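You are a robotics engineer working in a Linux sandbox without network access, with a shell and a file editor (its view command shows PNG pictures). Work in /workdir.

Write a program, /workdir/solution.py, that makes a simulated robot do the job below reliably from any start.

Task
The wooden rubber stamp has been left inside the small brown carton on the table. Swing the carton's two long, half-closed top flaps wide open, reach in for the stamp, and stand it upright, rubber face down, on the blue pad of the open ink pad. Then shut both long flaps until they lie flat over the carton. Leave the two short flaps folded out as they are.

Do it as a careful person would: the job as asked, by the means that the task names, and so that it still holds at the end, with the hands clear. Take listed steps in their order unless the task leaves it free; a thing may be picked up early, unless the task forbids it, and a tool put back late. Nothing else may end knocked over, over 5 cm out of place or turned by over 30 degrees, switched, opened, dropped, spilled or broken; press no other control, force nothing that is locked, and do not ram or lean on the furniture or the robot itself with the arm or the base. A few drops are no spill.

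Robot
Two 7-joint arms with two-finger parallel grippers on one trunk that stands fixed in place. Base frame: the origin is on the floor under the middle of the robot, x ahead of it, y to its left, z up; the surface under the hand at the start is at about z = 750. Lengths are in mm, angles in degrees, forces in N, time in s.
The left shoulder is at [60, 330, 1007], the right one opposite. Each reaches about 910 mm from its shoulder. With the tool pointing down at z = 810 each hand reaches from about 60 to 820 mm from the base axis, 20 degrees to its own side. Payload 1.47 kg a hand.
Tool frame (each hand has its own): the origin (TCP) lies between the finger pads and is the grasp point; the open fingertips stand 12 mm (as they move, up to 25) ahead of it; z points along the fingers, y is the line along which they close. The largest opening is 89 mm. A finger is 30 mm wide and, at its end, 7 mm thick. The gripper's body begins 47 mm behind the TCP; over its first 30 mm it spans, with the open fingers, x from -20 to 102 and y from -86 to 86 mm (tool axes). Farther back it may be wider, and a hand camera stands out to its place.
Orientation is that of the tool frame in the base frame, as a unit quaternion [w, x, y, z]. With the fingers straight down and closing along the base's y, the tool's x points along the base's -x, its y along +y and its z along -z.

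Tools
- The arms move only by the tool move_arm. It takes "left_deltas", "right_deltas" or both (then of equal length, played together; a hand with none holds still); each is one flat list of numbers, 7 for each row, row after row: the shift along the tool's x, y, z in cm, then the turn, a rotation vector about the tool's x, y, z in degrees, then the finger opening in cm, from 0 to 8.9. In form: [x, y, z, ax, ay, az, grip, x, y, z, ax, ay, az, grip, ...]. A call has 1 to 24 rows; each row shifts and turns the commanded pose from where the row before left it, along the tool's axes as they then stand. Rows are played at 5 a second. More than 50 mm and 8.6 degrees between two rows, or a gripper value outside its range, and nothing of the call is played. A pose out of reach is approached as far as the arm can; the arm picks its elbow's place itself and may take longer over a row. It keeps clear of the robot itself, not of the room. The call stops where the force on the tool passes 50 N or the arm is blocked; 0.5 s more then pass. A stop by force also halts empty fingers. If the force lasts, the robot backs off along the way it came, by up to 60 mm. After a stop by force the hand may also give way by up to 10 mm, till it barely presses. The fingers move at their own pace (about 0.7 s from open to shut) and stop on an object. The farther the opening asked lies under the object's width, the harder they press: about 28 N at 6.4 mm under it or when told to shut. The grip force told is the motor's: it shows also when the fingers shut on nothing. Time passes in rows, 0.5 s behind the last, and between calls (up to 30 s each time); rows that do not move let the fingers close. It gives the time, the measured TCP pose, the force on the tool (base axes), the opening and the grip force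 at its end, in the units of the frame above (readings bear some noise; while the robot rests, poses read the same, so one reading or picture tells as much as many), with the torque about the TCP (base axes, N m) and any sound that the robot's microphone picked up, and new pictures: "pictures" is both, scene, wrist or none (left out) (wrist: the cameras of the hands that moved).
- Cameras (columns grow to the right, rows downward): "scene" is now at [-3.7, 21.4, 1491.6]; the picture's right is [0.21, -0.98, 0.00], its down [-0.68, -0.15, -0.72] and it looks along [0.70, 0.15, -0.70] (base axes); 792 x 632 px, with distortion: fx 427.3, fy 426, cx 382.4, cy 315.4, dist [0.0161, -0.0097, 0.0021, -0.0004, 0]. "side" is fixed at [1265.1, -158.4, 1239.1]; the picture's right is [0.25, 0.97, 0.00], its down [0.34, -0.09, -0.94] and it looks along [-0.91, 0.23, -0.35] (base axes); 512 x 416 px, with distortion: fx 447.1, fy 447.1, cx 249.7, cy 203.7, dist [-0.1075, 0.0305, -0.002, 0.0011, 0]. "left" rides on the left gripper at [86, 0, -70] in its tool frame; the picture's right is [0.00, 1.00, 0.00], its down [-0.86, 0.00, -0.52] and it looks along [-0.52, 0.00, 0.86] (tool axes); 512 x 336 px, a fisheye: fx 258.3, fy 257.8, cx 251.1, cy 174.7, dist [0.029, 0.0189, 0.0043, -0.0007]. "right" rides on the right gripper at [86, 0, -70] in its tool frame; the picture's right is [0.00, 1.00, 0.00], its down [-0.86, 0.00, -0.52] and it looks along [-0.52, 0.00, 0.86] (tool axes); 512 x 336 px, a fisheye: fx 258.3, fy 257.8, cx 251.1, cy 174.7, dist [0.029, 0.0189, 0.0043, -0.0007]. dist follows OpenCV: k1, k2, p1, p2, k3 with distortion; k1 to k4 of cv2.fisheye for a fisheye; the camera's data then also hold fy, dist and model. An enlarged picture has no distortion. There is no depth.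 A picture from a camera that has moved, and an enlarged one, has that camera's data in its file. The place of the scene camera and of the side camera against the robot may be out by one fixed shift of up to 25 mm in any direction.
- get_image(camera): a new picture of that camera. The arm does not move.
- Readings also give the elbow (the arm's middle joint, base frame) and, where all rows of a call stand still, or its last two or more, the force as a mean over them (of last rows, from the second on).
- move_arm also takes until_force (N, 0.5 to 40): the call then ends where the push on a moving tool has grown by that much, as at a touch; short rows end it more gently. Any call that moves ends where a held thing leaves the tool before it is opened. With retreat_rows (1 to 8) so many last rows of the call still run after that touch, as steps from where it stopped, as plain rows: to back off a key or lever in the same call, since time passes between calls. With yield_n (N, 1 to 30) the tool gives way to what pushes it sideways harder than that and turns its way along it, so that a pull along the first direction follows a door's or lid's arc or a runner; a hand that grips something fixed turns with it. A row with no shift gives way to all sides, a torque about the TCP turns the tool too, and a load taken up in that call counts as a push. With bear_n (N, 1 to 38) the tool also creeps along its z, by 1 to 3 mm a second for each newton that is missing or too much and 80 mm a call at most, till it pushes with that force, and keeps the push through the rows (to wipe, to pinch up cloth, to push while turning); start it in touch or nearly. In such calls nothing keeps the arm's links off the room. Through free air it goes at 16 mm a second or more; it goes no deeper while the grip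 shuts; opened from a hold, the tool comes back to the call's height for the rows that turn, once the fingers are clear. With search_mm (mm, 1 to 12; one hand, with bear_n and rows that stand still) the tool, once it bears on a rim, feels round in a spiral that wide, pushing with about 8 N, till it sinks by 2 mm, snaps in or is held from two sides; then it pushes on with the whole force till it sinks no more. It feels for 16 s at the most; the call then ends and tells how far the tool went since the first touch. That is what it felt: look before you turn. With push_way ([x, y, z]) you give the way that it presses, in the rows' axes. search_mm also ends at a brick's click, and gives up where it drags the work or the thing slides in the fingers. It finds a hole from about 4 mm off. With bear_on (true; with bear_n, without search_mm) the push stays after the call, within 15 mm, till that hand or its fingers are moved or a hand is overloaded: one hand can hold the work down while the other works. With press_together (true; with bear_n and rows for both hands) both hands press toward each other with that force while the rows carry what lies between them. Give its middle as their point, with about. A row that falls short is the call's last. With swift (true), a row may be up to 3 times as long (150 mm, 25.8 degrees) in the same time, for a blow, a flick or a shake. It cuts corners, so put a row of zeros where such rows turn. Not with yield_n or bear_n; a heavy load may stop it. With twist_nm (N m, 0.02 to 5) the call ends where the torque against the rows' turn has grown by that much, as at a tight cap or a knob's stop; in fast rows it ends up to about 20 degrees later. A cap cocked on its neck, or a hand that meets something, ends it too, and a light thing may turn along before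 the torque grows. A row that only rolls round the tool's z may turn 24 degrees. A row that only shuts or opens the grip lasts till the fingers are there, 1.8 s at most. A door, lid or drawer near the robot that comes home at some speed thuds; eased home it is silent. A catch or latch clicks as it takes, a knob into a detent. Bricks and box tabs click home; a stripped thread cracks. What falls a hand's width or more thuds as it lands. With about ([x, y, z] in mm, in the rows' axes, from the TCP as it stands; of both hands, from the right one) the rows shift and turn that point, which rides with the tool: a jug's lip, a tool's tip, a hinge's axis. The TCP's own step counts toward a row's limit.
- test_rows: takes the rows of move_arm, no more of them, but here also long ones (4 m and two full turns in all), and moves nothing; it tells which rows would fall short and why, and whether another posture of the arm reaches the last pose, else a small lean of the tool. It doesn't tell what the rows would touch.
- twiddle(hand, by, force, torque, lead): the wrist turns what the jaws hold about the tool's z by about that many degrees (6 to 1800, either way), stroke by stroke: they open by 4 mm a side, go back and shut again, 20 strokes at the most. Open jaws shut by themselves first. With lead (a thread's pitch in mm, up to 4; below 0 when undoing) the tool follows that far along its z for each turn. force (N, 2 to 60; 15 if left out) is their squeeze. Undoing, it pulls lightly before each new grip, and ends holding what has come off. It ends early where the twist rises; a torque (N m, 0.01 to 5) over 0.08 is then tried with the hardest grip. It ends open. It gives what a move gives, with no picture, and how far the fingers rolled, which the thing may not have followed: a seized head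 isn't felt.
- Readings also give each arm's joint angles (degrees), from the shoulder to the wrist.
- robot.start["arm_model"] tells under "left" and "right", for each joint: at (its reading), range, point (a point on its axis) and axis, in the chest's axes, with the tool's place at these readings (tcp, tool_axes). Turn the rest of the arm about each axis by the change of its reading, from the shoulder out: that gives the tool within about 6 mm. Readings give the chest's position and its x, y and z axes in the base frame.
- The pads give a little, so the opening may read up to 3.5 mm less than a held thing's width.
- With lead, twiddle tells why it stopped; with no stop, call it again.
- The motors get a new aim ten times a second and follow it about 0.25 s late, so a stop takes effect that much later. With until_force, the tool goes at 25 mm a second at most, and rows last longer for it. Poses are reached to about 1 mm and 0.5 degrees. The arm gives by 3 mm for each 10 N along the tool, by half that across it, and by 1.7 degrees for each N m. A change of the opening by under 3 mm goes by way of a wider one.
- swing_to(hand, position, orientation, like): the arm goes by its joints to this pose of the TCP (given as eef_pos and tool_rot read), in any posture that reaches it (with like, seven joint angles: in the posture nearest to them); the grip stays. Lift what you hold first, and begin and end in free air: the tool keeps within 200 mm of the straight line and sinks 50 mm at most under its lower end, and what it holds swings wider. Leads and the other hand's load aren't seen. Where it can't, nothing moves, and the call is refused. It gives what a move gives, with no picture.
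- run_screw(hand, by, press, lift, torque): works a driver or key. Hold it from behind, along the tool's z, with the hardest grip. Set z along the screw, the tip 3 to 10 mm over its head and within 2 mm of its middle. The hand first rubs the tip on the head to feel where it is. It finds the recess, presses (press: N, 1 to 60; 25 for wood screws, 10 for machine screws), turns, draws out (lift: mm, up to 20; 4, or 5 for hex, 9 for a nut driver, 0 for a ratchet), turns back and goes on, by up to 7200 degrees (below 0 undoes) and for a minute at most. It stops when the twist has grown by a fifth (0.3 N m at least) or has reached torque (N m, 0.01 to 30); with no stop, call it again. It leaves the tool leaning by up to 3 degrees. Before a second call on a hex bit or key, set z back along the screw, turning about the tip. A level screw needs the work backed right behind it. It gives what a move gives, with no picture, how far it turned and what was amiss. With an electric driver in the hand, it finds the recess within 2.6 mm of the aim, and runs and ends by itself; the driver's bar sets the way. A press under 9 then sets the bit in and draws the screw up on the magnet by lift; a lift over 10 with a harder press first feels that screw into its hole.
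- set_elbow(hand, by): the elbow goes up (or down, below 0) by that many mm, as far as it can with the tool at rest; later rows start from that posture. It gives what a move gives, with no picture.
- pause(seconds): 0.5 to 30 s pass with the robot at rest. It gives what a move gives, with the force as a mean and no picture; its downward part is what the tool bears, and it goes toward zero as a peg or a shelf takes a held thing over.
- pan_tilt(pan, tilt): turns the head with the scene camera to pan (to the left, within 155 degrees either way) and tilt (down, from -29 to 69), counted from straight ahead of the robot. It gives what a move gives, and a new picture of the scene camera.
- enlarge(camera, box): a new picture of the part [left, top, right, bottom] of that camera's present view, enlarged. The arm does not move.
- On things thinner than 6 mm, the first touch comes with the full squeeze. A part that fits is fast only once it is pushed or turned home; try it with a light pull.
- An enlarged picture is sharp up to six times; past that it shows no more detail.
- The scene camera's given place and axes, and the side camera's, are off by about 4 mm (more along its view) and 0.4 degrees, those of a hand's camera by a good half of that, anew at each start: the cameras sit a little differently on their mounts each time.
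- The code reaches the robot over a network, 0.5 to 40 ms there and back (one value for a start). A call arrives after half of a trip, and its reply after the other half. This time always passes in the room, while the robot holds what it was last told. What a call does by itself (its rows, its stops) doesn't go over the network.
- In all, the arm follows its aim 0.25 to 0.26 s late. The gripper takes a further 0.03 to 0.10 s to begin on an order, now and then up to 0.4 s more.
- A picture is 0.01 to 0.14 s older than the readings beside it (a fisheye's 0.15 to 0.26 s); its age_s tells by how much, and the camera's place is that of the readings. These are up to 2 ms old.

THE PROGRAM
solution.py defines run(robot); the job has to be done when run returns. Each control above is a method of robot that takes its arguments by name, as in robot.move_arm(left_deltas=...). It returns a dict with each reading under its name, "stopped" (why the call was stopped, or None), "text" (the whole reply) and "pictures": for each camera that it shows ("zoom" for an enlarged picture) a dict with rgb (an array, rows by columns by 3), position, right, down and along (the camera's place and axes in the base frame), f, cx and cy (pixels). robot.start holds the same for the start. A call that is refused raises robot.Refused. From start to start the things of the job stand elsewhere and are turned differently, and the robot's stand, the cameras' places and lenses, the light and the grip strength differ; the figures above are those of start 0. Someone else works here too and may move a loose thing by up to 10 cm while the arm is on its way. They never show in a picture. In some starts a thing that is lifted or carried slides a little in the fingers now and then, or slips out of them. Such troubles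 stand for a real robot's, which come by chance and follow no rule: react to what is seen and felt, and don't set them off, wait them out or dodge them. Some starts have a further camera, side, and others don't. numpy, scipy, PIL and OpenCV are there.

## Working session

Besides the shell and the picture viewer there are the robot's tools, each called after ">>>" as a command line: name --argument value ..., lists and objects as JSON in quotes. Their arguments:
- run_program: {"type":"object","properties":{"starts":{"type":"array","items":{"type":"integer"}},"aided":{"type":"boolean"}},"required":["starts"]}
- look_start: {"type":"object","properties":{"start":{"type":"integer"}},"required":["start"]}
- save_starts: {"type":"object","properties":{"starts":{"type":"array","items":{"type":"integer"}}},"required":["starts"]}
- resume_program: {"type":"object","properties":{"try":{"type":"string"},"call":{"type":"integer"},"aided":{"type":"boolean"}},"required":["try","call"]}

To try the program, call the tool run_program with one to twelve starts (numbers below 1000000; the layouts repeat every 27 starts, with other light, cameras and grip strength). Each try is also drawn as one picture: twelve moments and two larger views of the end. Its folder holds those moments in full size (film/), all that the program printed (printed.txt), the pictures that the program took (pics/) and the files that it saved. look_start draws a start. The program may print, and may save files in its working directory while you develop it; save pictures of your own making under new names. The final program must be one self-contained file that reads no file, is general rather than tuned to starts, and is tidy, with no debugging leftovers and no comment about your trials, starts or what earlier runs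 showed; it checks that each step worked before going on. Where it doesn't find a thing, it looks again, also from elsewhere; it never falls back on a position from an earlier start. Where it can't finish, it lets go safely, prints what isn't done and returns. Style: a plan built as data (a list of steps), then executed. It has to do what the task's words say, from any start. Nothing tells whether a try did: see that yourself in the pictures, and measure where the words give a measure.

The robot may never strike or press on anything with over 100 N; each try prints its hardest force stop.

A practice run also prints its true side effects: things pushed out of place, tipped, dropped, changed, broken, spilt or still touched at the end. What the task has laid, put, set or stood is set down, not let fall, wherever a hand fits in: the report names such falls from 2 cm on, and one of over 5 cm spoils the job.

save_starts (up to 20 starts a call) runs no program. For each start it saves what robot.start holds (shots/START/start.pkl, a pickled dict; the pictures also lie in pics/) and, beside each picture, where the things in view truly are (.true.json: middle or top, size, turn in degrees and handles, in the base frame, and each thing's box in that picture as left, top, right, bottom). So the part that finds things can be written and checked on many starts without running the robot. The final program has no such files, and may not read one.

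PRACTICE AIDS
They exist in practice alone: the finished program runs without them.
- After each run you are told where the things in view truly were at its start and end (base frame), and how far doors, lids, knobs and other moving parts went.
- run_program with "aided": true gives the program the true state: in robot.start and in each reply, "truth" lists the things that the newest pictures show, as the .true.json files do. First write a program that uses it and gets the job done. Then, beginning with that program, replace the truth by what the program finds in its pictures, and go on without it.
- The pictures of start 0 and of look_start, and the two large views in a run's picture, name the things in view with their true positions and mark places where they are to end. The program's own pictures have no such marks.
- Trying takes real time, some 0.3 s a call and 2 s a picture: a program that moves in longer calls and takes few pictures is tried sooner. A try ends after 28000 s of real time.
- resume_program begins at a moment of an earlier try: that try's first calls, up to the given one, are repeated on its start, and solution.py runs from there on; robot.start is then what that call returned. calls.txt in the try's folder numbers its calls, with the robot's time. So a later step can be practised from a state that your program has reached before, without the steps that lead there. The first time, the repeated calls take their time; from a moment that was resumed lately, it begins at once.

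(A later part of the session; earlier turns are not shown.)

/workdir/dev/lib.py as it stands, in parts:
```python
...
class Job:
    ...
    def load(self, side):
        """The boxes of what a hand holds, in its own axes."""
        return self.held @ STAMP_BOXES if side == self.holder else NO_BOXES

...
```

```bash
cd /workdir; cat dev/src/1_shapes.py
```

```text
"""Open the carton, stand its rubber stamp on the ink pad, and shut the carton again.

Lengths are in mm and angles in degrees. A pose is a 4 x 4 matrix in the base frame. A box is
the 4 x 4 matrix that maps the cube [-1, 1]^3 onto it. The plan is the list PLAN at the end.
"""
from contextlib import contextmanager, suppress
from dataclasses import dataclass, replace
from functools import cached_property, partial
from itertools import chain, dropwhile, product
from operator import itemgetter
from typing import Callable

import cv2
import numpy as np
from scipy import ndimage
from scipy.spatial.transform import Rotation


class Snag(Exception):
    """An attempt went wrong in a way that a fresh look and another attempt may mend."""


# ---------------------------------------------------------------------------------------------
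# Geometry

def grid(*ranges):
    """All combinations of one value from each range, one to a row."""
    return np.array(list(product(*ranges)), float)


UP = np.array([0.0, 0.0, 1.0])
CORNERS = grid((-1, 1), (-1, 1), (-1, 1))
NO_BOXES = np.zeros((0, 4, 4))


def spin(axis, angle):
    """The poses that are turned by the given angles about a coordinate axis."""
    angle = np.radians(np.asarray(angle, float))
    i, j = {"x": (1, 2), "y": (2, 0), "z": (0, 1)}[axis]
    poses = np.tile(np.eye(4), angle.shape + (1, 1))
    poses[..., i, i] = poses[..., j, j] = np.cos(angle)
    poses[..., j, i] = np.sin(angle)
    poses[..., i, j] = -np.sin(angle)
    return poses


def shift(x, y, z):
    """The poses that are shifted by the given lengths."""
    offset = np.stack(np.broadcast_arrays(x, y, z), -1)
    poses = np.tile(np.eye(4), offset.shape[:-1] + (1, 1))
    poses[..., :3, 3] = offset
    return poses


def place_of(poses):
    return poses[..., :3, 3]


def moved(poses, offset):
    """The poses shifted along the base axes."""
    return shift(*np.moveaxis(np.asarray(offset, float), -1, 0)) @ poses


def carry(poses, points):
    """The points (n, 3), given in each of the poses' own axes, in the base frame."""
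    return points @ np.swapaxes(poses[..., :3, :3], -1, -2) + poses[..., None, :3, 3]


def within(frame, points, half):
    """Which points lie over the rectangle with these half sizes in the frame's x and y."""
    return (np.abs(carry(np.linalg.inv(frame), points)[..., :2]) < half).all(-1)


def unit(vectors):
    return vectors / np.maximum(np.linalg.norm(vectors, axis=-1, keepdims=True), 1e-9)


def heading_of(vectors):
    return np.degrees(np.arctan2(vectors[..., 1], vectors[..., 0]))


def wrap(angle, period=360.0):
    return (angle + period / 2) % period - period / 2


def difference(a, b):
    """The shift (base axes) and the turn (a's axes) that lead from pose a to pose b."""
    turn = Rotation.from_matrix(a[:3, :3].T @ b[:3, :3]).as_rotvec(degrees=True)
    return place_of(b) - place_of(a), turn


def differ(a, b, length, angle):
    """Whether two poses lie farther apart than that length or that angle."""
    offset, turn = difference(a, b)
    return np.linalg.norm(offset) > length or np.linalg.norm(turn) > angle


def subdivide(path, stride, twist):
    """The poses along a path, after its first, no more than stride and twist apart."""
    poses = []
    for a, b in zip(path, path[1:]):
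        offset, turn = difference(a, b)
        count = max(1, int(np.ceil(max(np.linalg.norm(offset) / stride,
                                       np.linalg.norm(turn) / twist))))
        for share in np.arange(1, count + 1) / count:
            pose = moved(a, offset * share)
            pose[:3, :3] = a[:3, :3] @ Rotation.from_rotvec(turn * share, degrees=True).as_matrix()
            poses.append(pose)
    return np.array(poses)


def box(xs, ys, zs):
    """The box with these limits along the three axes."""
    limits = np.array([xs, ys, zs], float)
    return shift(*limits.mean(1)) @ np.diag([*np.ptp(limits, axis=1) / 2, 1.0])


def bounds_of(boxes, sweeps=0.0):
    """The least and the greatest coordinates that boxes reach, moving by the sweeps."""
    half = np.abs(boxes[..., :3, :3]) @ np.ones(3) + np.abs(sweeps) / 2
    return place_of(boxes) + sweeps / 2 - half, place_of(boxes) + sweeps / 2 + half


def separation(a, b, sweeps=0.0):
    """How far the boxes a, moving by the sweeps, stay from the boxes b; below 0 on overlap."""
    a, b = np.broadcast_arrays(a, b)
    half_way = np.broadcast_to(sweeps / 2, place_of(a).shape)
    edges = np.concatenate([a[..., :3, :3], b[..., :3, :3], half_way[..., None]], -1)
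    directions, (first, second) = unit(np.swapaxes(edges, -1, -2)), np.triu_indices(7, 1)
    normals = np.cross(directions[..., first, :], directions[..., second, :])
    normals = unit(np.where(np.linalg.norm(normals, axis=-1, keepdims=True) < 1e-3, UP, normals))
    between = np.abs(normals @ (place_of(a) + half_way - place_of(b))[..., None])[..., 0]
    return (between - np.abs(normals @ edges).sum(-1)).max(-1)


# ---------------------------------------------------------------------------------------------
# The shapes of the things and of the hand

TABLE = 750.0
LEFT, RIGHT = 1, -1
HANDS = {LEFT: "left", RIGHT: "right"}

CARTON_LENGTH, CARTON_WIDTH, CARTON_HEIGHT, CARD = 250.0, 180.0, 130.0, 4.0
FLAP_DEPTH, SHORT_FLAP_DEPTH, FLAP_LIMIT = 88.0, 80.0, 170.0
CARTON_HALF = np.array([CARTON_LENGTH, CARTON_WIDTH]) / 2
RIM = TABLE + CARTON_HEIGHT
LONG_FLAP = box((-CARTON_LENGTH / 2, CARTON_LENGTH / 2), (-FLAP_DEPTH, 0), (0, CARD))
# Where the long flaps, and all four flaps, stand in the list of a carton's boxes.
FLAP_INDEX = {LEFT: -2, RIGHT: -1}
ALL_FLAPS = [-2, -1, 3, 6]

# The stamp's own axes: the origin in the middle of the rubber face, x along it, z up the handle.
STAMP_BLOCK = box((-30.5, 30.5), (-14.5, 14.5), (4, 17.5))
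STAMP_FACE = box((-28.5, 28.5), (-12.5, 12.5), (0, 4))
KNOB_HEIGHT, KNOB_RADIUS, KNOB_TAPER = 56.0, 15.5, 0.39
NECK_HEIGHT, NECK_RADIUS = 34.0, 7.8
STAMP_BOXES = np.array([STAMP_BLOCK, STAMP_FACE, box((-14, 14), (-14, 14), (17, 71))])


def lying(axis, angle):
    """The pose of a stamp that is tipped about one of its axes, with its knob on the ground."""
    return shift(0, 0, KNOB_RADIUS) @ spin(axis, angle) @ shift(0, 0, -KNOB_HEIGHT)


# How the stamp rests on level ground: upright, on its side, on its end.
POSTURES = [np.eye(4), lying("x", 89.5), lying("y", 111.5)]
# How it lies across the ink pad's rim: with its knob on the pad, with its knob on the table.
PROPPED = [lying("x", 71), lying("x", 108)]

# The ink pad's own axes: the origin in the middle of the blue top, x along it.
PAD_HALF = np.array([50.0, 31.0])
PAD_TOP = TABLE + 14.0
PAD_CASE = box((-55, 55), (-36, 36), (TABLE - PAD_TOP, 0))


def knob_of(stamp):
    return place_of(stamp @ shift(0, 0, KNOB_HEIGHT))


def middle_of(stamp):
    return place_of(stamp @ shift(0, 0, 30))


def hinge_frame(side):
    """A long flap's hinge in the carton's axes, with x along it and y pointing outward."""
    return spin("z", 90 - 90 * side) @ shift(0, CARTON_WIDTH / 2, CARTON_HEIGHT)


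def carton_body():
    """The floor, the walls and the folded-out short flaps in the carton's axes."""
    u, v = CARTON_LENGTH / 2, CARTON_WIDTH / 2
    long_wall = box((-u, u), (v - CARD, v), (0, CARTON_HEIGHT))
    short_wall = box((u - CARD, u), (-v, v), (0, CARTON_HEIGHT - 5))
    short_flap = (shift(u, 0, CARTON_HEIGHT - 5) @ spin("y", FLAP_LIMIT)
                  @ box((-SHORT_FLAP_DEPTH, 0), (CARD - v, v - CARD), (0, CARD)))
    half = np.array([long_wall, short_wall, short_flap])
    return np.array([box((-u, u), (-v, v), (0, CARD)), *half, *spin("z", 180) @ half])


CARTON_BODY = carton_body()


def carton_frames(values):
    """The axes of body, left flap and right flap, for rows of x, y, yaw and the flaps' angles."""
    x, y, yaw, left, right = np.moveaxis(np.asarray(values, float), -1, 0)
    frame = shift(x, y, TABLE) @ spin("z", yaw)
    return frame, *(frame @ hinge_frame(side) @ spin("x", -angle)
                    for side, angle in ((LEFT, left), (RIGHT, right)))


def carton_boxes(values):
    """The boxes of the body, followed by those of the left and the right flap."""
    frame, *flaps = carton_frames(values)
    body = frame[..., None, :, :] @ CARTON_BODY
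    return np.concatenate([body, np.stack(flaps, -3) @ LONG_FLAP], -3)


@dataclass(frozen=True)
class Carton:
    """Where the carton stands, and how far its long flaps are open (0 is shut)."""
    x: float
    y: float
    yaw: float
    left: float
    right: float

    @property
    def values(self):
        return np.array([self.x, self.y, self.yaw, self.left, self.right])

    @property
    def frame(self):
        return shift(self.x, self.y, TABLE) @ spin("z", self.yaw)

    @property
    def boxes(self):
        return carton_boxes(self.values)

    @property
    def grounds(self):
        """The floor and the open flaps, as rectangles (frame, half sizes) that can bear a thing."""
        grounds = [(self.frame @ shift(0, 0, CARD), CARTON_HALF)]
        for slab in self.boxes[ALL_FLAPS]:
            half = np.linalg.norm(slab[:3, :3], axis=0)
            underside = slab @ np.diag([*1 / half, 1]) @ spin("x", 180) @ shift(0, 0, half[2])
            if underside[2, 2] > 0.9:
                grounds.append((underside, half[:2] + KNOB_RADIUS))
        return grounds

    def angle(self, side):
        return getattr(self, HANDS[side])

    def with_angle(self, side, angle):
        return replace(self, **{HANDS[side]: angle})

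    def flap_frame(self, side, angle):
        """Axes in which the flap lies along -y from its hinge, with z out of its outer face."""
        return self.frame @ hinge_frame(side) @ spin("x", -angle)


# The hand's largest opening, and how many of its boxes are the pads and the fingers.
WIDEST, FINGER_BOXES = 89.0, 4


def hand_boxes(opening):
    """The hand in the tool's axes: pads and fingers first, then linkage, body, camera, wrist."""
    def at_opening(values):
        return np.interp(opening, (0, 35, 55, WIDEST), values)

    inner, tip = opening / 2, at_opening((25, 25, 22.5, 12))
    knuckle_y, knuckle_z = at_opening((52, 68, 76, 87)), at_opening((-38, -47, -54, -68))
    halves = [box((-16, 16), (inner, inner + 7), (tip - 41, tip)),
              box((-11, 11), (inner + 6, inner + 14), (tip - 41, tip - 10)),
              box((-14, 14), (inner, (inner + 16 + knuckle_y) / 2), (-60, tip - 42)),
              box((-8, 8), (inner, knuckle_y), (-95, (tip - 46 + knuckle_z) / 2))]
    return np.array([*(spin("z", turn) @ half for half in halves for turn in (0, 180)),
                     box((-23, 30), (-53, 53), (-85, -47)),
                     box((-39, 39), (-53, 53), (-160, -85)),
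                     box((-57, -33), (-14, 14), (-121, -82)),
                     box((30, 85), (-7, 7), (-130, -88)),
                     box((72, 111), (-15, 15), (-101, -66)),
                     box((-48, 48), (-48, 48), (-295, -160))])


def tool_turn(heading, tilt):
    """The tool leaning from straight down toward a heading; above 0 the camera is on top."""
    return spin("z", heading) @ spin("y", -np.asarray(tilt, float)) @ spin("x", 180)
```

```bash
cd /workdir; ls runs/033_start300012 | head; cat runs/033_start300012/printed.txt | head -30; head -5 runs/033_start300012/calls.txt | cut -c1-300; cat dev/build.py
```

```text
calls.txt
film
film.png
pics
printed.txt
solution.py
stand the stamp on the ink pad: the stamp has slipped out
stand the stamp on the ink pad: there was nothing to bear on
stand the stamp on the ink pad: stopped in row 18 (right hand): the held thing left the tool; the commanded pose is now the measured one
stand the stamp on the ink pad: the stamp isn't seen where it was
stand the stamp on the ink pad: the stamp isn't seen where it was
stand the stamp on the ink pad: stopped in row 4 (right hand): the force on the tool changed by as much as was asked; the commanded pose now lies on the row's line, as far along as the tool got
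stand the stamp on the ink pad: stopped in row 4 (right hand): the force on the tool changed by as much as was asked; the commanded pose now lies on the row's line, as far along as the tool got
stand the stamp on the ink pad: the stamp isn't seen where it was
stand the stamp on the ink pad: the stamp isn't seen where it was
stand the stamp on the ink pad: the stamp isn't seen where it was
stand the stamp on the ink pad: stopped in row 4 (right hand): the force on the tool changed by as much as was asked; the commanded pose now lies on the row's line, as far along as the tool got
Not done: stand the stamp on the ink pad; shut both long flaps; leave the stamp standing on the ink pad.
1 3.6 s swing_to
2 7.2 s swing_to
3 7.2 s get_image
4 7.3 s get_image
5 7.6 s test_rows
"""python3 dev/build.py [aid|log|lib] ['{faults}'] : writes solution.py (with the dev aid appended if asked) and dev/lib.py"""
import sys,glob,pickle,os
src=''.join(open(f).read() for f in sorted(glob.glob('/workdir/dev/src/[0-9]_*.py')))
open('/workdir/dev/lib.py','w').write(src)
if len(sys.argv)>1 and sys.argv[1]!='lib':
    src+='\n\nMODE=%r\n'%sys.argv[1]+open('/workdir/dev/aid.py').read()
if len(sys.argv)>2:
    faults=eval(sys.argv[2])
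    for s in list(faults):
        p=f'/workdir/shots/{s}/start.pkl'
        if os.path.exists(p):
            st=pickle.load(open(p,'rb')); faults[int(round(sum(st['left_eef_pos'])*10+sum(st['right_eef_pos'])*10))]=faults[s]
    src+='\nFAULTS=%r\n'%faults+open('/workdir/dev/inject.py').read()
if len(sys.argv)<2 or sys.argv[1]!='lib':
    open('/workdir/solution.py','w').write(src)
print(len(src.splitlines()),'lines')
```

```bash
cd /workdir; sed -n 60,240p runs/033_start300012/calls.txt | cut -c1-120 | tr '\n' ';'; echo; ls runs/033_start300012/pics | grep png | head -50 | tr '\n' ' '; cat dev/aid.py | head -80
```

```text
60 98.9 s test_rows;61 101.0 s move_arm;62 102.4 s move_arm;63 102.4 s get_image;64 102.4 s get_image;65 103.2 s enlarge;66 108.4 s move_arm;67 108.4 s enlarge;68 111.5 s move_arm;69 112.8 s move_arm;70 115.7 s move_arm;71 115.8 s test_rows;72 117.9 s move_arm;73 119.5 s move_arm;74 119.5 s enlarge;75 138.3 s test_rows;76 141.1 s move_arm;77 141.1 s test_rows;78 143.8 s move_arm;79 145.2 s move_arm;80 145.2 s get_image;81 145.2 s get_image;82 145.9 s enlarge;83 151.1 s move_arm;84 151.1 s enlarge;85 154.2 s move_arm;86 155.4 s move_arm;87 157.9 s move_arm;88 158.0 s test_rows;89 161.0 s move_arm;90 165.9 s move_arm;91 166.0 s enlarge;92 169.1 s move_arm;93 171.4 s move_arm;94 172.5 s move_arm;95 175.1 s move_arm;96 175.2 s test_rows;97 177.5 s move_arm;98 178.9 s move_arm;99 178.9 s enlarge;100 180.8 s test_rows;101 183.1 s move_arm;102 183.2 s test_rows;103 185.4 s move_arm;104 185.4 s enlarge;105 201.7 s test_rows;106 204.0 s move_arm;107 204.0 s test_rows;108 206.6 s move_arm;109 207.9 s move_arm;110 207.9 s enlarge;111 213.1 s move_arm;112 213.2 s enlarge;113 216.3 s move_arm;114 217.4 s move_arm;115 219.9 s move_arm;116 220.1 s test_rows;117 223.0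 s move_arm;118 223.1 s test_rows;119 227.8 s move_arm;120 232.9 s move_arm;121 232.9 s enlarge;122 236.0 s move_arm;123 238.7 s move_arm;124 241.2 s move_arm;125 241.4 s test_rows;126 245.5 s move_arm;127 245.6 s enlarge;128 245.9 s test_rows;129 248.1 s move_arm;130 248.1 s enlarge;131 248.3 s test_rows;132 251.5 s move_arm;133 251.5 s test_rows;134 253.3 s move_arm;135 253.3 s get_image;136 253.3 s get_image;137 253.7 s test_rows;138 257.1 s move_arm;139 257.1 s enlarge;140 257.5 s test_rows;141 259.8 s move_arm;142 259.9 s test_rows;143 263.8 s move_arm;144 263.8 s enlarge;145 264.1 s test_rows;146 267.0 s move_arm;147 267.1 s test_rows;148 270.2 s move_arm;149 270.2 s get_image;150 270.3 s get_image;151 270.7 s test_rows;152 273.0 s move_arm;153 273.0 s test_rows;154 276.0 s move_arm;155 276.0 s enlarge;156 276.4 s test_rows;157 278.5 s move_arm;158 278.5 s enlarge;159 278.8 s test_rows;160 283.1 s move_arm;161 283.2 s test_rows;162 285.1 s move_arm;163 286.7 s move_arm;164 286.7 s enlarge;165 291.0 s move_arm;166 292.2 s swing_to;167 292.2 s test_rows;168 294.8 s move_arm;169 294.8 s enlarge;170 296.6 s test_rows;171 298.3 s move_arm;172 298.4 s enlarge;173 300.3 s test_rows;174 302.1 s move_arm;175 302.1 s enlarge;176 303.9 s test_rows;177 305.4 s move_arm;178 305.4 s enlarge;179 307.1 s test_rows;180 308.9 s move_arm;181 308.9 s enlarge;182 310.6 s test_rows;183 312.6 s move_arm;184 312.6 s enlarge;185 314.3 s test_rows;186 316.2 s move_arm;187 316.3 s enlarge;188 318.2 s test_rows;189 320.1 s move_arm;190 320.1 s test_rows;191 322.9 s move_arm;192 322.9 s get_image;193 322.9 s get_image;194 323.8 s test_rows;195 325.4 s move_arm;196 325.4 s test_rows;197 327.9 s move_arm;198 328.0 s get_image;199 328.0 s get_image;200 328.2 s test_rows;201 330.9 s move_arm;202 331.0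 s enlarge;203 332.5 s test_rows;204 333.9 s move_arm;205 333.9 s enlarge;206 336.0 s test_rows;207 337.7 s move_arm;208 337.8 s enlarge;209 339.8 s test_rows;210 341.3 s move_arm;211 341.3 s enlarge;212 343.3 s test_rows;213 346.3 s move_arm;214 346.3 s test_rows;215 349.0 s move_arm;216 349.0 s enlarge;217 366.2 s test_rows;218 368.7 s move_arm;219 368.7 s test_rows;220 371.6 s move_arm;221 373.0 s move_arm;222 373.0 s enlarge;223 378.2 s move_arm;224 378.3 s enlarge;225 381.2 s move_arm;226 381.4 s test_rows;227 383.5 s move_arm;228 384.8 s move_arm;229 384.9 s enlarge;230 386.6 s test_rows;231 388.2 s move_arm;232 388.2 s enlarge;233 392.7 s move_arm;234 396.1 s swing_to;235 396.1 s test_rows;236 398.8 s move_arm;237 398.9 s enlarge;238 400.8 s test_rows;239 402.9 s move_arm;240 402.9 s enlarge;
000_left.png 000_right.png 000_scene.png 000_side.png 004_left.png 005_right.png 010_left.png 011_right.png 015_zoom.png 016_left.png 019_left.png 020_right.png 027_left.png 028_right.png 041_left.png 042_right.png 049_left.png 050_right.png 063_left.png 064_right.png 070_zoom.png 075_left.png 076_right.png 077_zoom.png 080_zoom.png 088_zoom.png 095_left.png 096_right.png 097_zoom.png 1002_left.png 1003_right.png 1006_zoom.png 1009_zoom.png 100_zoom.png 1012_zoom.png 1015_zoom.png 1020_zoom.png 1027_left.png 1028_right.png 1041_left.png 1042_right.png 1045_zoom.png 1048_zoom.png 1051_zoom.png 1054_zoom.png 1057_zoom.png 1060_zoom.png 1063_left.png 1064_right.png 1069_left.png # ---- development aid (never part of the final program)
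import pickle, time, traceback
np.set_printoptions(precision=1, suppress=True, linewidth=250)
_LOG = open('log.txt', 'w'); _EV = []; _T = {}; _S = {'n': 0, 'clock': 0, 'moves': []}
def _say(*a): print(*a, file=_LOG, flush=True)
def _note(d):
    for t in d.get('truth') or []:
        _T[t['name'] + ('T' if 'top' in t else '')] = dict(t, n=_S['n'])
    if 'clock' in d: _S['clock'] = d['clock']
    if 'left_eef_pos' in d: _S['last'] = d
def _tcarton():
    if 'small carton back flap' not in _T or 'small carton front flap' not in _T: return None
    b, f = _T['small carton back flap'], _T['small carton front flap']
    k = b if b['n'] >= f['n'] else f; s = 1 if k is b else -1
    ax = np.array(k['axis']); yaw = wrap(heading_of(ax), 180)
    c = np.array(k['pivot']) - s * 90 * spin('z', yaw)[:3, 1]
    return Carton(c[0], c[1], yaw, b['now'], f['now'])
def _tpad():
    if 'ink padT' not in _T: return None
    return shift(*_T['ink padT']['top']) @ spin('z', _T['ink padT']['yaw'])
def _tstamp():
    t = _T.get('rubber stamp')
    if not t: return None
    k = np.array(t['handles'][0]); z = unit(k - np.array(t['centre']))
    if t.get('tilt', 0) < 1: z = UP
    x = spin('z', t['yaw'])[:3, 0]; x = unit(x - (x @ z) * z)
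    p = shift(*(k - KNOB_HEIGHT * z)); p[:3, :3] = np.column_stack([x, np.cross(z, x), z]); return p
def _desc(t):
    a = t[:3, 2]; return '%s h%d t%d' % (t[:3, 3].round().astype(int), heading_of(t[:3, 0] + a), np.degrees(np.arccos(-a[2].clip(-1, 1))))
class _Proxy:
    def __init__(s, r): s._r = r; s.start = r.start; s.Refused = r.Refused; _note(r.start)
    def __getattr__(s, name):
        def call(**kw):
            before = {k: v for k, v in _T.items()}
            try: d = getattr(s._r, name)(**kw)
            except s._r.Refused as e: _say('  REFUSED', name, e); raise
            _S['n'] += 1; _note(d)
            if name == 'test_rows':
                if 'short' in d['text']: _say('  test:', d['text'][:200])
            elif 'left_eef_pos' in d:
                h = kw.get('hand') or ('left' if 'left_deltas' in kw else 'right')
                w, x, y, z = d[h + '_tool_rot']; p = shift(*d[h + '_eef_pos']); p[:3, :3] = Rotation.from_quat([x, y, z, w]).as_matrix()
                extra = ''
                st = _T.get('rubber stamp')
                if st and st['n'] == _S['n'] and np.linalg.norm(np.array(st['handles'][0]) - p[:3, 3]) < 30:
                    l = np.linalg.inv(p) @ _tstamp(); extra = ' knob%s ax%s tilt %s' % (knob_of(l), (l[:3, 2] * 100).round(), st.get('tilt'))
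                snd = [l for l in d['text'].splitlines() if 'sound' in l or 'heard' in l]
                _say(' ', _S['n'], '%.0fs' % d['clock'], name[:5], h[0], _desc(p), 'w%.1f' % d[h + '_gripper_width'], 'F%.1f' % np.linalg.norm(d[h + '_ft_force']),
                     'J', np.round(d[h + '_joint angles']).astype(int), 'e%d' % d[h + '_elbow'][2], (d['stopped'] or '')[:90] + extra, *snd)
            for k in ('rubber stamp', 'ink padT', 'small carton back flap'):
                key = {'rubber stamp': 'centre', 'ink padT': 'top'}.get(k, 'pivot')
                if k in before and np.linalg.norm(np.subtract(before[k][key], _T[k][key])) > 4 and not (k == 'rubber stamp' and _S.get('job') and _S['job'].holder):
                    _say('  MOVED', k, before[k][key], _T[k][key], _T[k].get('yaw'), _T[k].get('tilt'), 'since', before[k]['n'])
            return d
        return call
def _plain(a):
    if isinstance(a, View):
        pic = dict(a.picture); pic['rgb'] = cv2.imencode('.png', pic['rgb'])[1]
        return {'view': pic, 'fg': a.foreground}
    if isinstance(a, Carton): return {'carton': a.values}
    if isinstance(a, (list, tuple)): return [_plain(x) for x in a]
    return a
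def _perr(r, t):
    if r is None or t is None: return 'None' if r is None else 'no truth'
    o = min((difference(t, r @ spin('z', a)) for a in (0, 180)), key=lambda e: np.linalg.norm(e[1]))
    return '%s %s' % o
def _wrap(name, truth):
    real = globals()[name]
    def f(*a):
        t0 = time.process_time(); r = r0 = real(*a); t = truth(); dt = time.process_time() - t0
        q = ''
        if name == 'find_stamp': q, r = 'q%.2f' % r0[0], r0[1]
        _EV.append({'fn': name, 'n': _S['n'], 'args': _plain(a), 'result': _plain(r), 'truth': _plain(t), 'raw': dict(_T)})
        if name == 'fit_carton': err = (r and t and r.values - t.values, t and t.values) if t else r and r.values
        else: err = _perr(r, t) if t is not None else (None if r is None else _desc(r))
        _say(' ', name, len(_EV) - 1, 'err', err, q, '%.1fs' % dt)
        return r0
    globals()[name] = f
_wrap('fit_carton', _tcarton); _wrap('fit_pad', _tpad); _wrap('find_stamp', _tstamp); _wrap('track_stamp', _tstamp); _wrap('fit_held_stamp', _tstamp)
_print = print
```

View /workdir/runs/033_start300012/film.png

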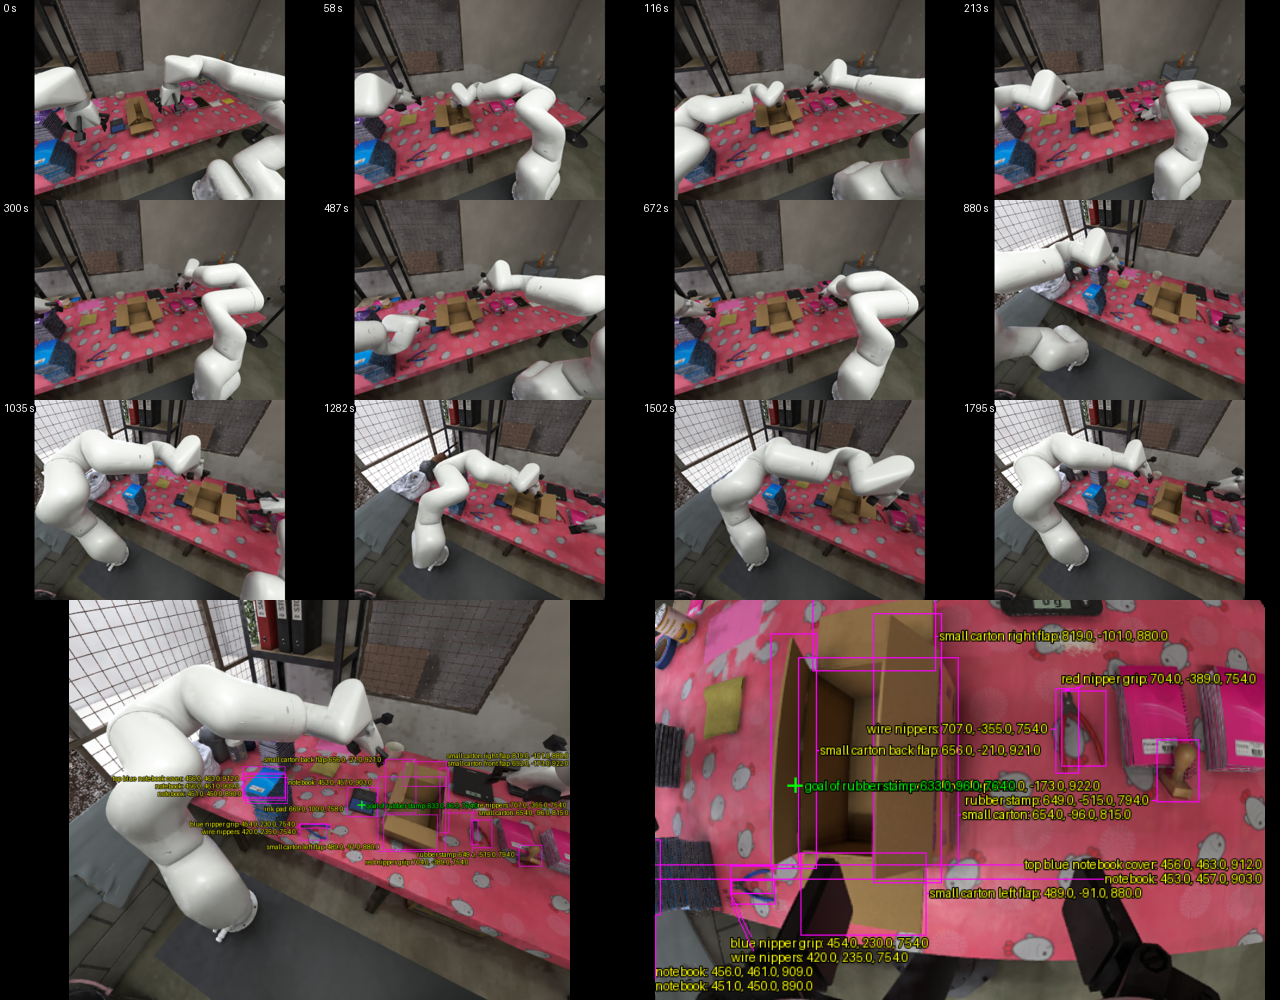

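View /workdir/runs/033_start837016/film.png

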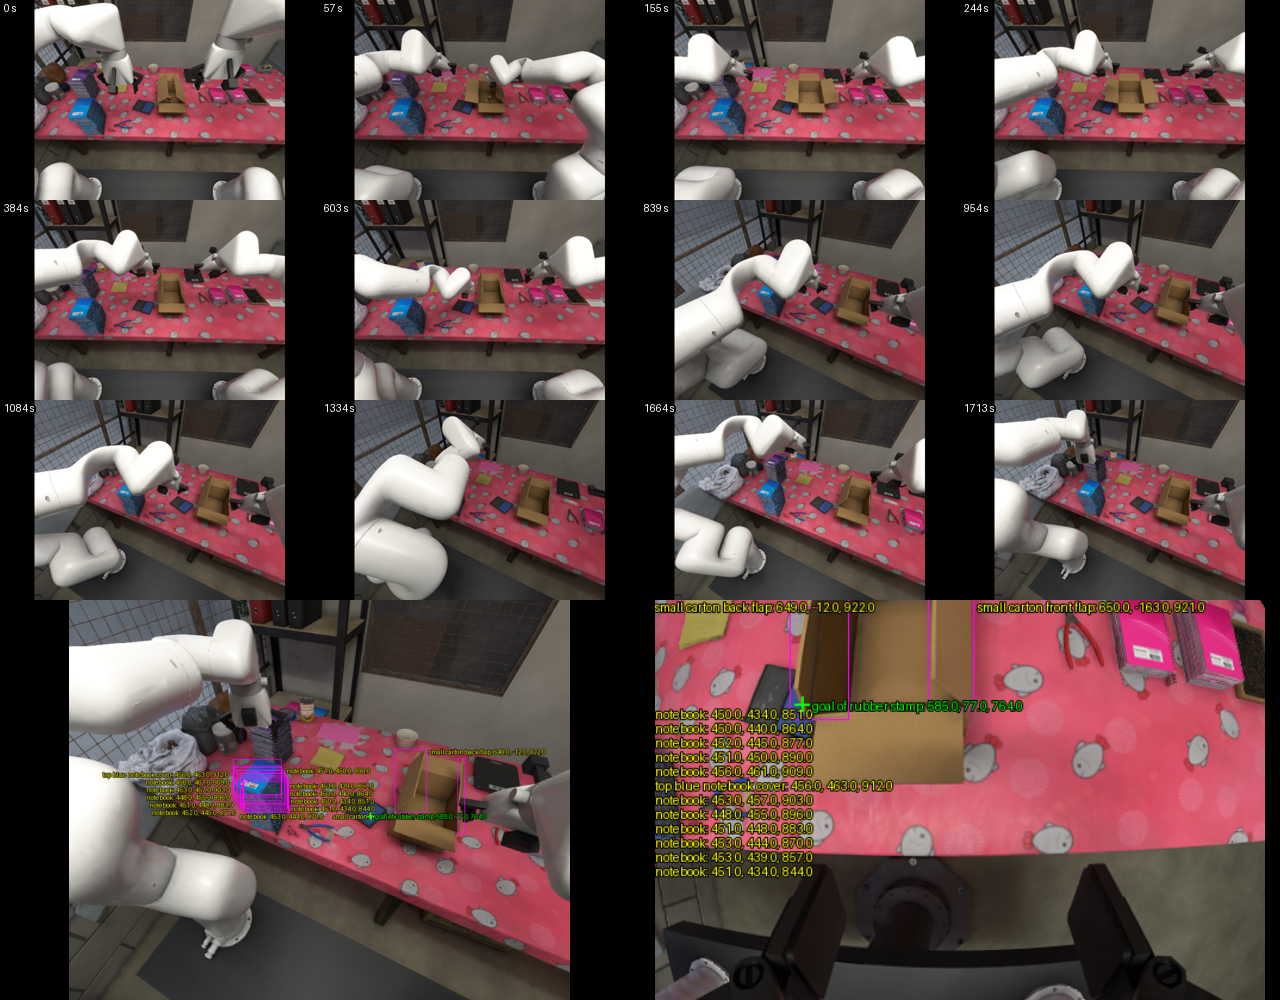

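```bash
cd /workdir; sed -n 80,140p dev/aid.py; cat dev/inject.py | head -60
```

```text
_print = print
def print(*a, **k):
    if 'file' in k: return _print(*a, **k)
    _say('>>', *a); _print(*a)
_carry_out, _run = carry_out, run
def carry_out(step, job, **a):
    _S['job'] = job; _say('==', step.goal); return _carry_out(step, job, **a)
def run(robot):
    try: _run(_Proxy(robot))
    except Exception:
        _say(traceback.format_exc()); _print(traceback.format_exc()[-600:])
    finally:
        job = _S.get('job')
        pickle.dump({'ev': _EV, 'tops': job and job.heights.tops, 'bare': job and job.heights.bare}, open('ev.pkl', 'wb'))
        c = _tcarton(); _say('END', _S['clock'], c and c.values, _T.get('rubber stamp'), _T.get('ink padT'), 'cpu %.0f' % time.process_time(), 'rss', __import__('resource').getrusage(0).ru_maxrss >> 10)
# ---- fault injection (dev only): FAULTS maps a start number to a list of faults
import os, re
_START = int(re.findall(r'start(\d+)', os.getcwd())[-1]) if re.search(r'start\d+', os.getcwd()) else None
_F = {}
_init = Job.__init__
def _job_init(self, robot):
    _init(self, robot)
    key = int(round(sum(robot.start['left_eef_pos']) * 10 + sum(robot.start['right_eef_pos']) * 10))
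    _F.update(FAULTS.get(_START) or FAULTS.get(key) or {}); _say('FAULTS', _START, key, _F)
Job.__init__ = _job_init
_travel = Arms.travel
def _drop(self, side, turn):
    if turn: self.follow({side: [self.pose(side) @ spin('y', turn)]})
    self.grip(side, 60); self.grip(side, 0); _say('INJECT drop at', _desc(self.pose(side)))
    raise Snag('injected drop')
def travel(self, side, target, room, load=NO_BOXES, then=()):
    if len(load) and _F.get('drop'):
        share, turn = _F['drop'].pop(0)
        path = self._crossing(side, target, room, np.concatenate([hand_boxes(31), load]))
        poses = subdivide(path[:2], 10, 4)
        self.follow({side: [path[0], poses[int(share * (len(poses) - 1))]]})
        _drop(self, side, turn)
    return _travel(self, side, target, room, load, then)
Arms.travel = travel
_survey, _pick, _swing = survey, pick_stamp, swing_flaps
_take = Route.take
def take(self, stamp):
    if _F.get('refuse') and stamp[2, 2] < 0.9:
        _F['refuse'] -= 1; _say('INJECT refuse'); return None
    return _take(self, stamp)
Route.take = take
_drag = plan_drag
def plan_drag(stamp, goal, room):
    r = _drag(stamp, goal, room); _say('  drag', r[0], _desc(r[1]), r[2]); return r
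def pick_stamp(job, side, tool, way):
    if _F.get('stamp'):
        d = _F.pop('stamp'); job.stamp = moved(job.stamp, d); tool = moved(tool, d); way = moved(way, d); job.last_places = [middle_of(job.stamp)]; _say('INJECT stamp')
    if _F.get('pad'):
        dx, dy, a = _F.pop('pad'); job.pad = moved(job.pad, (dx, dy, 0)) @ spin('z', a); _say('INJECT pad')
    _pick(job, side, tool, way)
def swing_flaps(job, flaps, goal):
    if _F.get('carton') and _F['carton'][0] == goal:
        _, dx, dy, a = _F.pop('carton'); c = job.carton; job.carton = replace(c, x=c.x + dx, y=c.y + dy, yaw=c.yaw + a); _say('INJECT carton')
    _swing(job, flaps, goal)
```

```bash
cd /workdir; cat > dev/sheet.py <<'EOF'
import sys,glob,re,json,numpy as np
from PIL import Image, ImageDraw
d,a,b=sys.argv[1],int(sys.argv[2]),int(sys.argv[3])
fs=sorted(glob.glob(d+'/pics/*_zoom.png'),key=lambda f:int(re.search(r'(\d+)_zoom',f).group(1)))
fs=[f for f in fs if a<=int(re.search(r'(\d+)_zoom',f).group(1))<=b]
W=250;n=len(fs);cols=6;S=Image.new('RGB',(cols*W,((n+cols-1)//cols)*W))
for i,f in enumerate(fs):
    im=Image.open(f);im.thumbnail((W,W));S.paste(im,(i%cols*W,i//cols*W))
    j=json.load(open(f[:-4]+'.json'))
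    ImageDraw.Draw(S).text((i%cols*W+3,i//cols*W+3),f.split('/')[-1][:-9]+' '+str(np.round(j['position']).astype(int)),fill=(255,255,0))
S.save('/tmp/sheet.png')
EOF
python3 dev/sheet.py runs/033_start300012 60 215; cp /tmp/sheet.png /tmp/s1.png; python3 dev/sheet.py runs/033_start837016 50 190; cp /tmp/sheet.png /tmp/s2.png; cat runs/033_start837016/printed.txt | cut -c1-150
```

```text
stand the stamp on the ink pad: the stamp has slipped out
stand the stamp on the ink pad: stopped in row 1 (right hand): the held thing left the tool; the commanded pose is now the measured one
stand the stamp on the ink pad: there was nothing to bear on
stand the stamp on the ink pad: there was nothing to bear on
stand the stamp on the ink pad: no hand has room to get at the stamp
stand the stamp on the ink pad: the stamp isn't seen
stand the stamp on the ink pad: the stamp isn't seen
stand the stamp on the ink pad: the stamp isn't seen
stand the stamp on the ink pad: there was nothing to bear on
stand the stamp on the ink pad: the stamp isn't seen
stand the stamp on the ink pad: there was nothing to bear on
stand the stamp on the ink pad: there was nothing to bear on
stand the stamp on the ink pad: there was nothing to bear on
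stand the stamp on the ink pad: the stamp isn't seen
Not done: stand the stamp on the ink pad; shut both long flaps; leave the stamp standing on the ink pad.
```

View /tmp/s1.png

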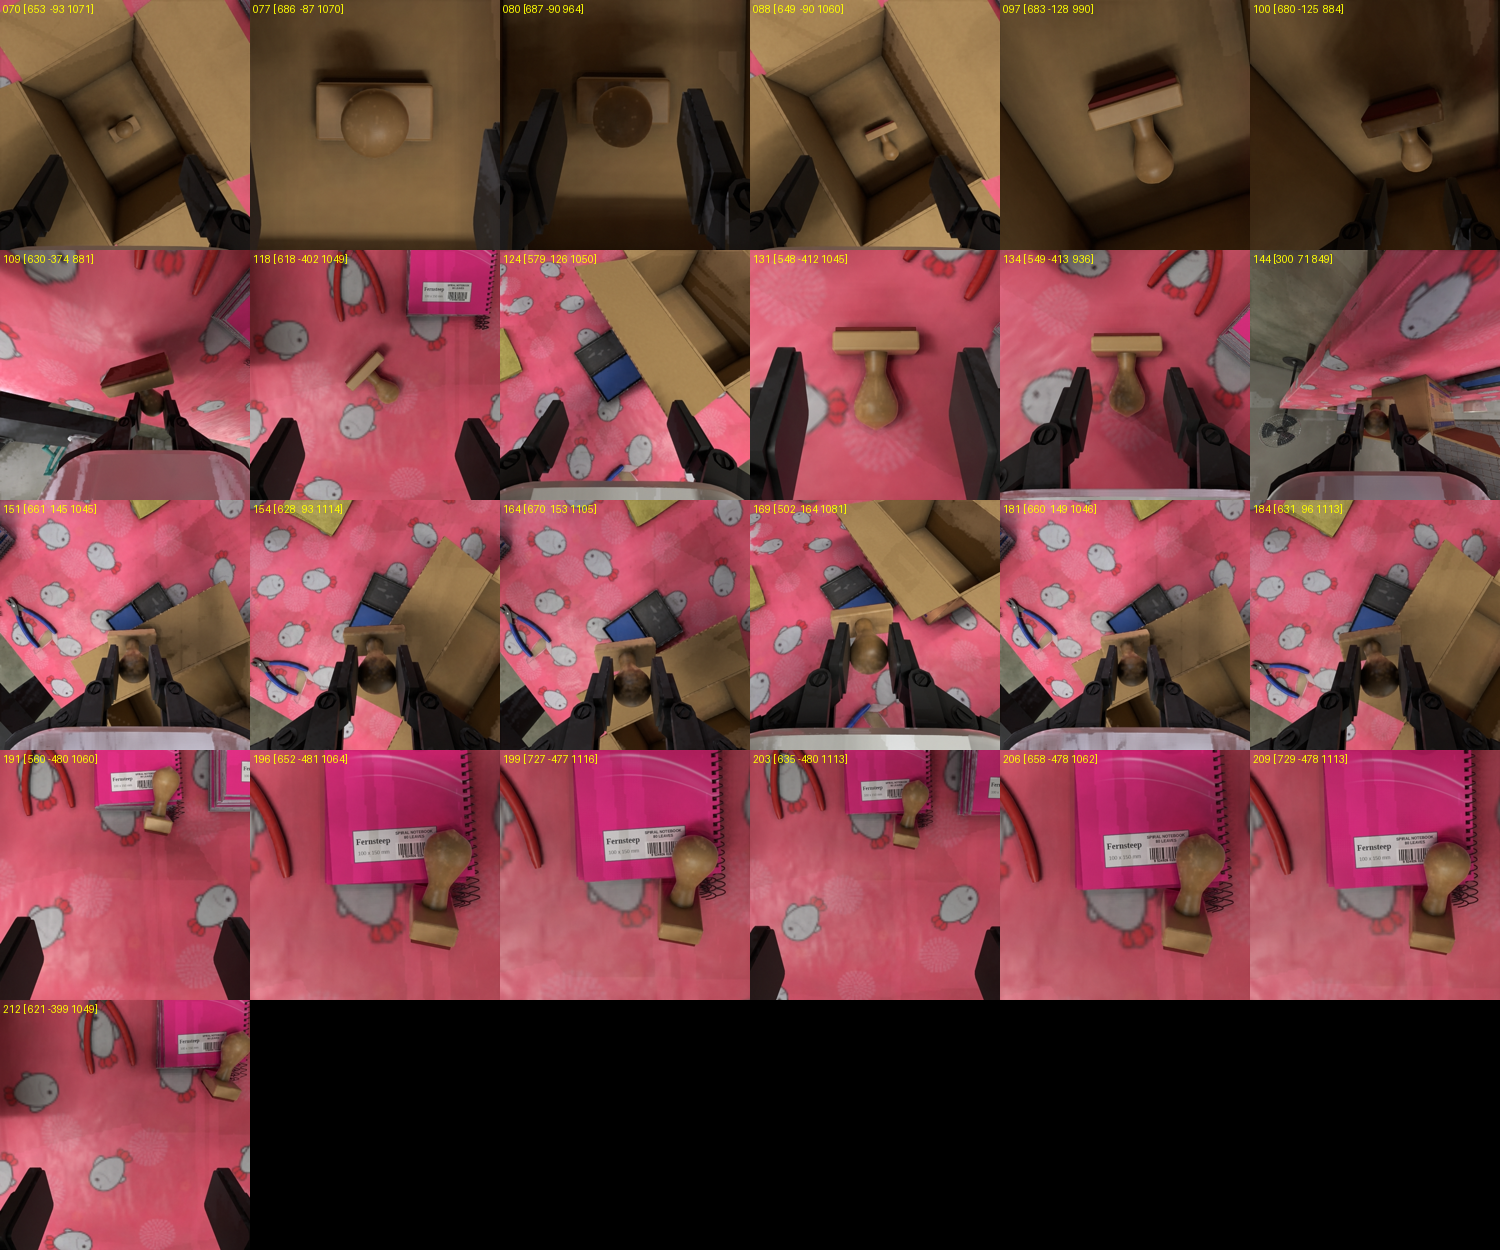

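View /tmp/s2.png

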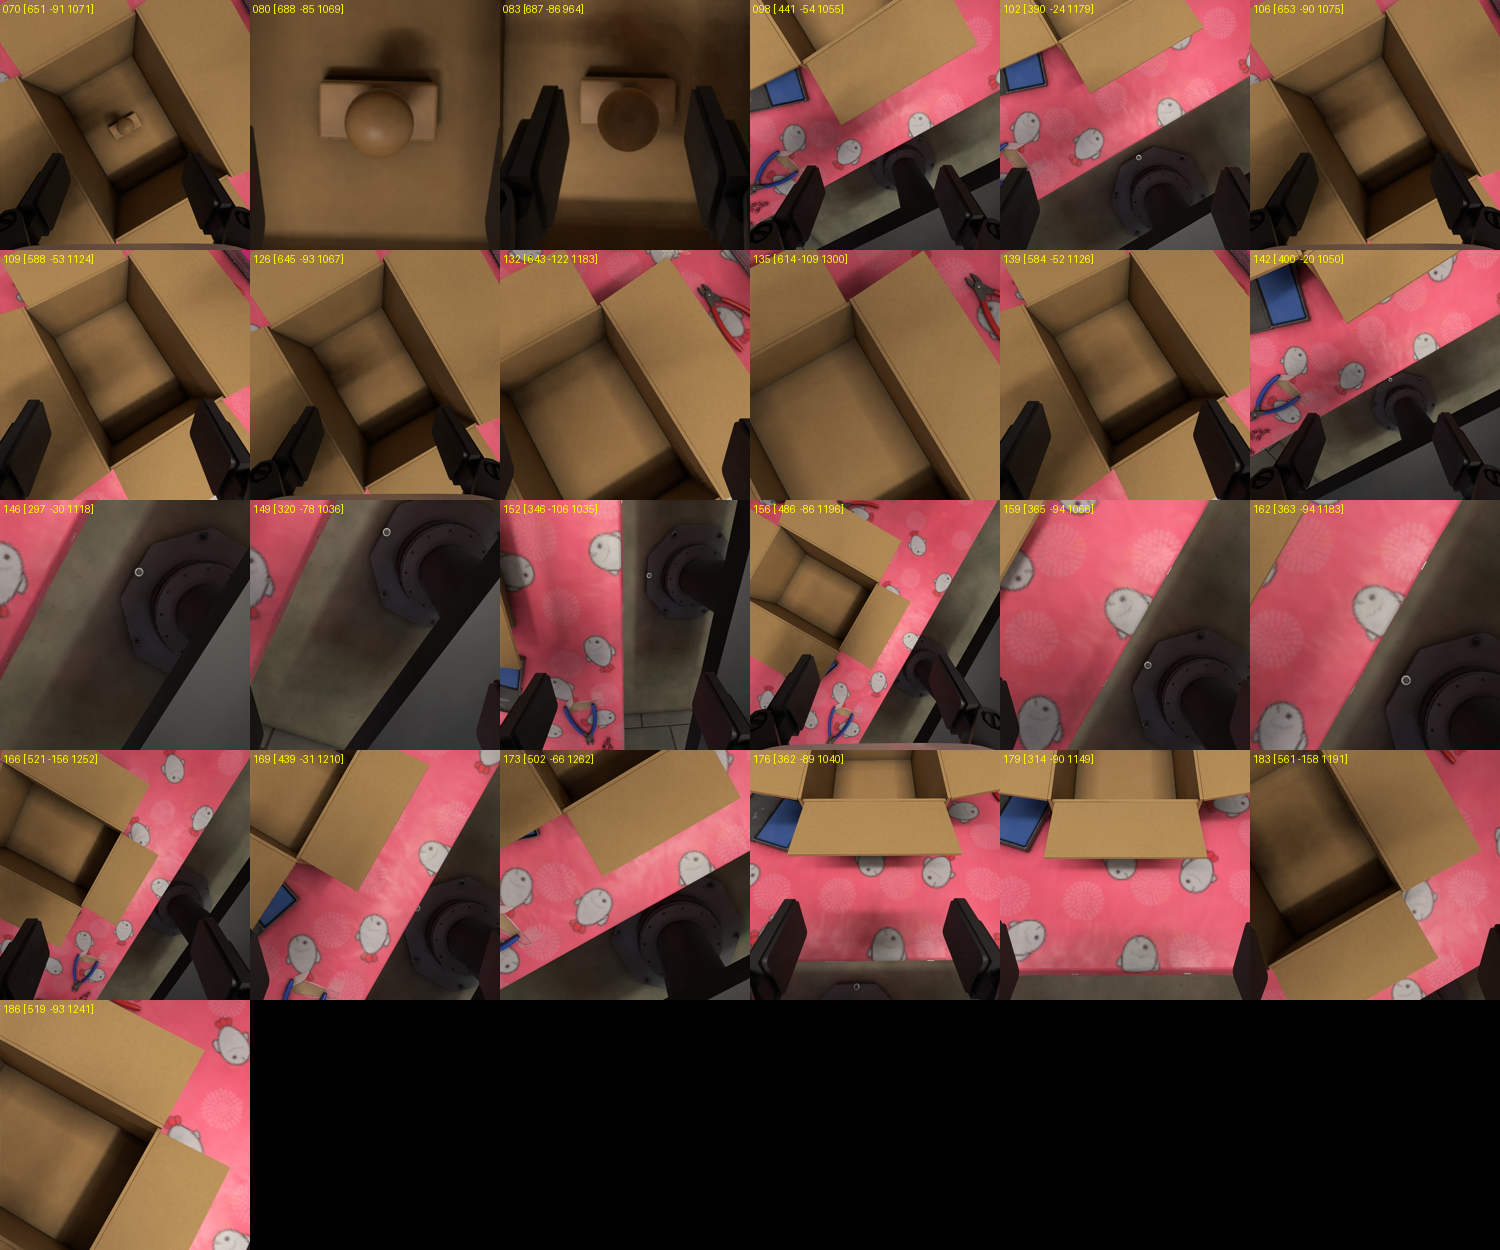

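```bash
cd /workdir; cp -r dev/src dev/src_033; python3 - <<'EOF'
p='dev/aid.py'; s=open(p).read()
s=s.replace("            before = {k: v for k, v in _T.items()}\n","            before = {k: v for k, v in _T.items()}\n            if _S['n'] > LIMIT: raise RuntimeError('call limit')\n")
s=s.replace("_LOG = open(","LIMIT = 200\n_LOG = open(")
s=s.replace("'w%.1f' % d[h + '_gripper_width'],","'w%.1f' % d[h + '_gripper_width'], 'g%.0f' % d[h + '_grip_force'],")
open(p,'w').write(s)
EOF
python3 dev/build.py log; cat dev/t_carry.py | head -40
```

```text
1928 lines
import glob,re,numpy as np
C=[]
for f in sorted(glob.glob('runs/0[123]*/log.txt')):
    s=int(re.findall(r'start(\d+)',f)[0]); cur=None; prev={}
    for l in open(f):
        if 'INJECT drop' in l and C and C[-1]['run']==f: C[-1]['end']='inj'
        m=re.match(r'\s+(\d+) (\d+)s (\w+) ([lr]) \[(.*?)\] h(-?\d+) t(\d+) w(-?[\d.]+)',l)
        if not m: continue
        w=float(m[8]); t=int(m[2]); k=re.search(r'knob\[(.*?)\] ax\[(.*?)\] tilt (\d+)',l); p=np.array(m[5].split(),float)
        if cur is None and 24<w<36 and k:
            cur=dict(run=f,s=s,side=m[4],t0=t,tilt=int(m[7]),k0=np.array(k[1].split(),float),a0=np.array(k[2].split(),float),post=int(k[3]),dist=0,p=p,slide=0,turn=0,end=None); C.append(cur)
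        elif cur and m[4]==cur['side']:
            cur['dist']+=np.linalg.norm(p-cur['p']); cur['p']=p; cur['dur']=t-cur['t0']
            if w<8: cur['end']='LOST'; cur['how']=m[3]+' z%d'%p[2]; cur=None
            elif w>40: cur['end']='set'; cur=None
            elif k:
                cur['k']=np.array(k[1].split(),float); cur['slide']=max(cur['slide'],np.linalg.norm(cur['k']-cur['k0'])); cur['turn']=max(cur['turn'],np.linalg.norm(np.array(k[2].split(),float)-cur['a0'])*.573)
for c in C:
    if c['end']=='LOST' and c['run']>'runs/016': print(c['run'].split('/')[1],'tool',c['tilt'],'post',c['post'],'k0',c['k0'],'k',c.get('k'),'dur',c['dur'],'dist %d'%c['dist'],'turn %d'%c['turn'],c['how'])
for name,sel in (('upright t<35',lambda c:c['post']<20 and c['tilt']<35),('upright t>35',lambda c:c['post']<20 and c['tilt']>=35),('lying t<35',lambda c:c['post']>=20 and c['tilt']<35),('lying t>35',lambda c:c['post']>=20 and c['tilt']>=35)):
    x=[c for c in C if sel(c) and c['end'] and c['run']>'runs/016']
    print(name,len(x),'lost',sum(c['end']=='LOST' for c in x),'secs',sum(c['dur'] for c in x),'turn>8',sum(c['turn']>8 for c in x),'slide>2.5',sum(c['slide']>2.5 for c in x))
```

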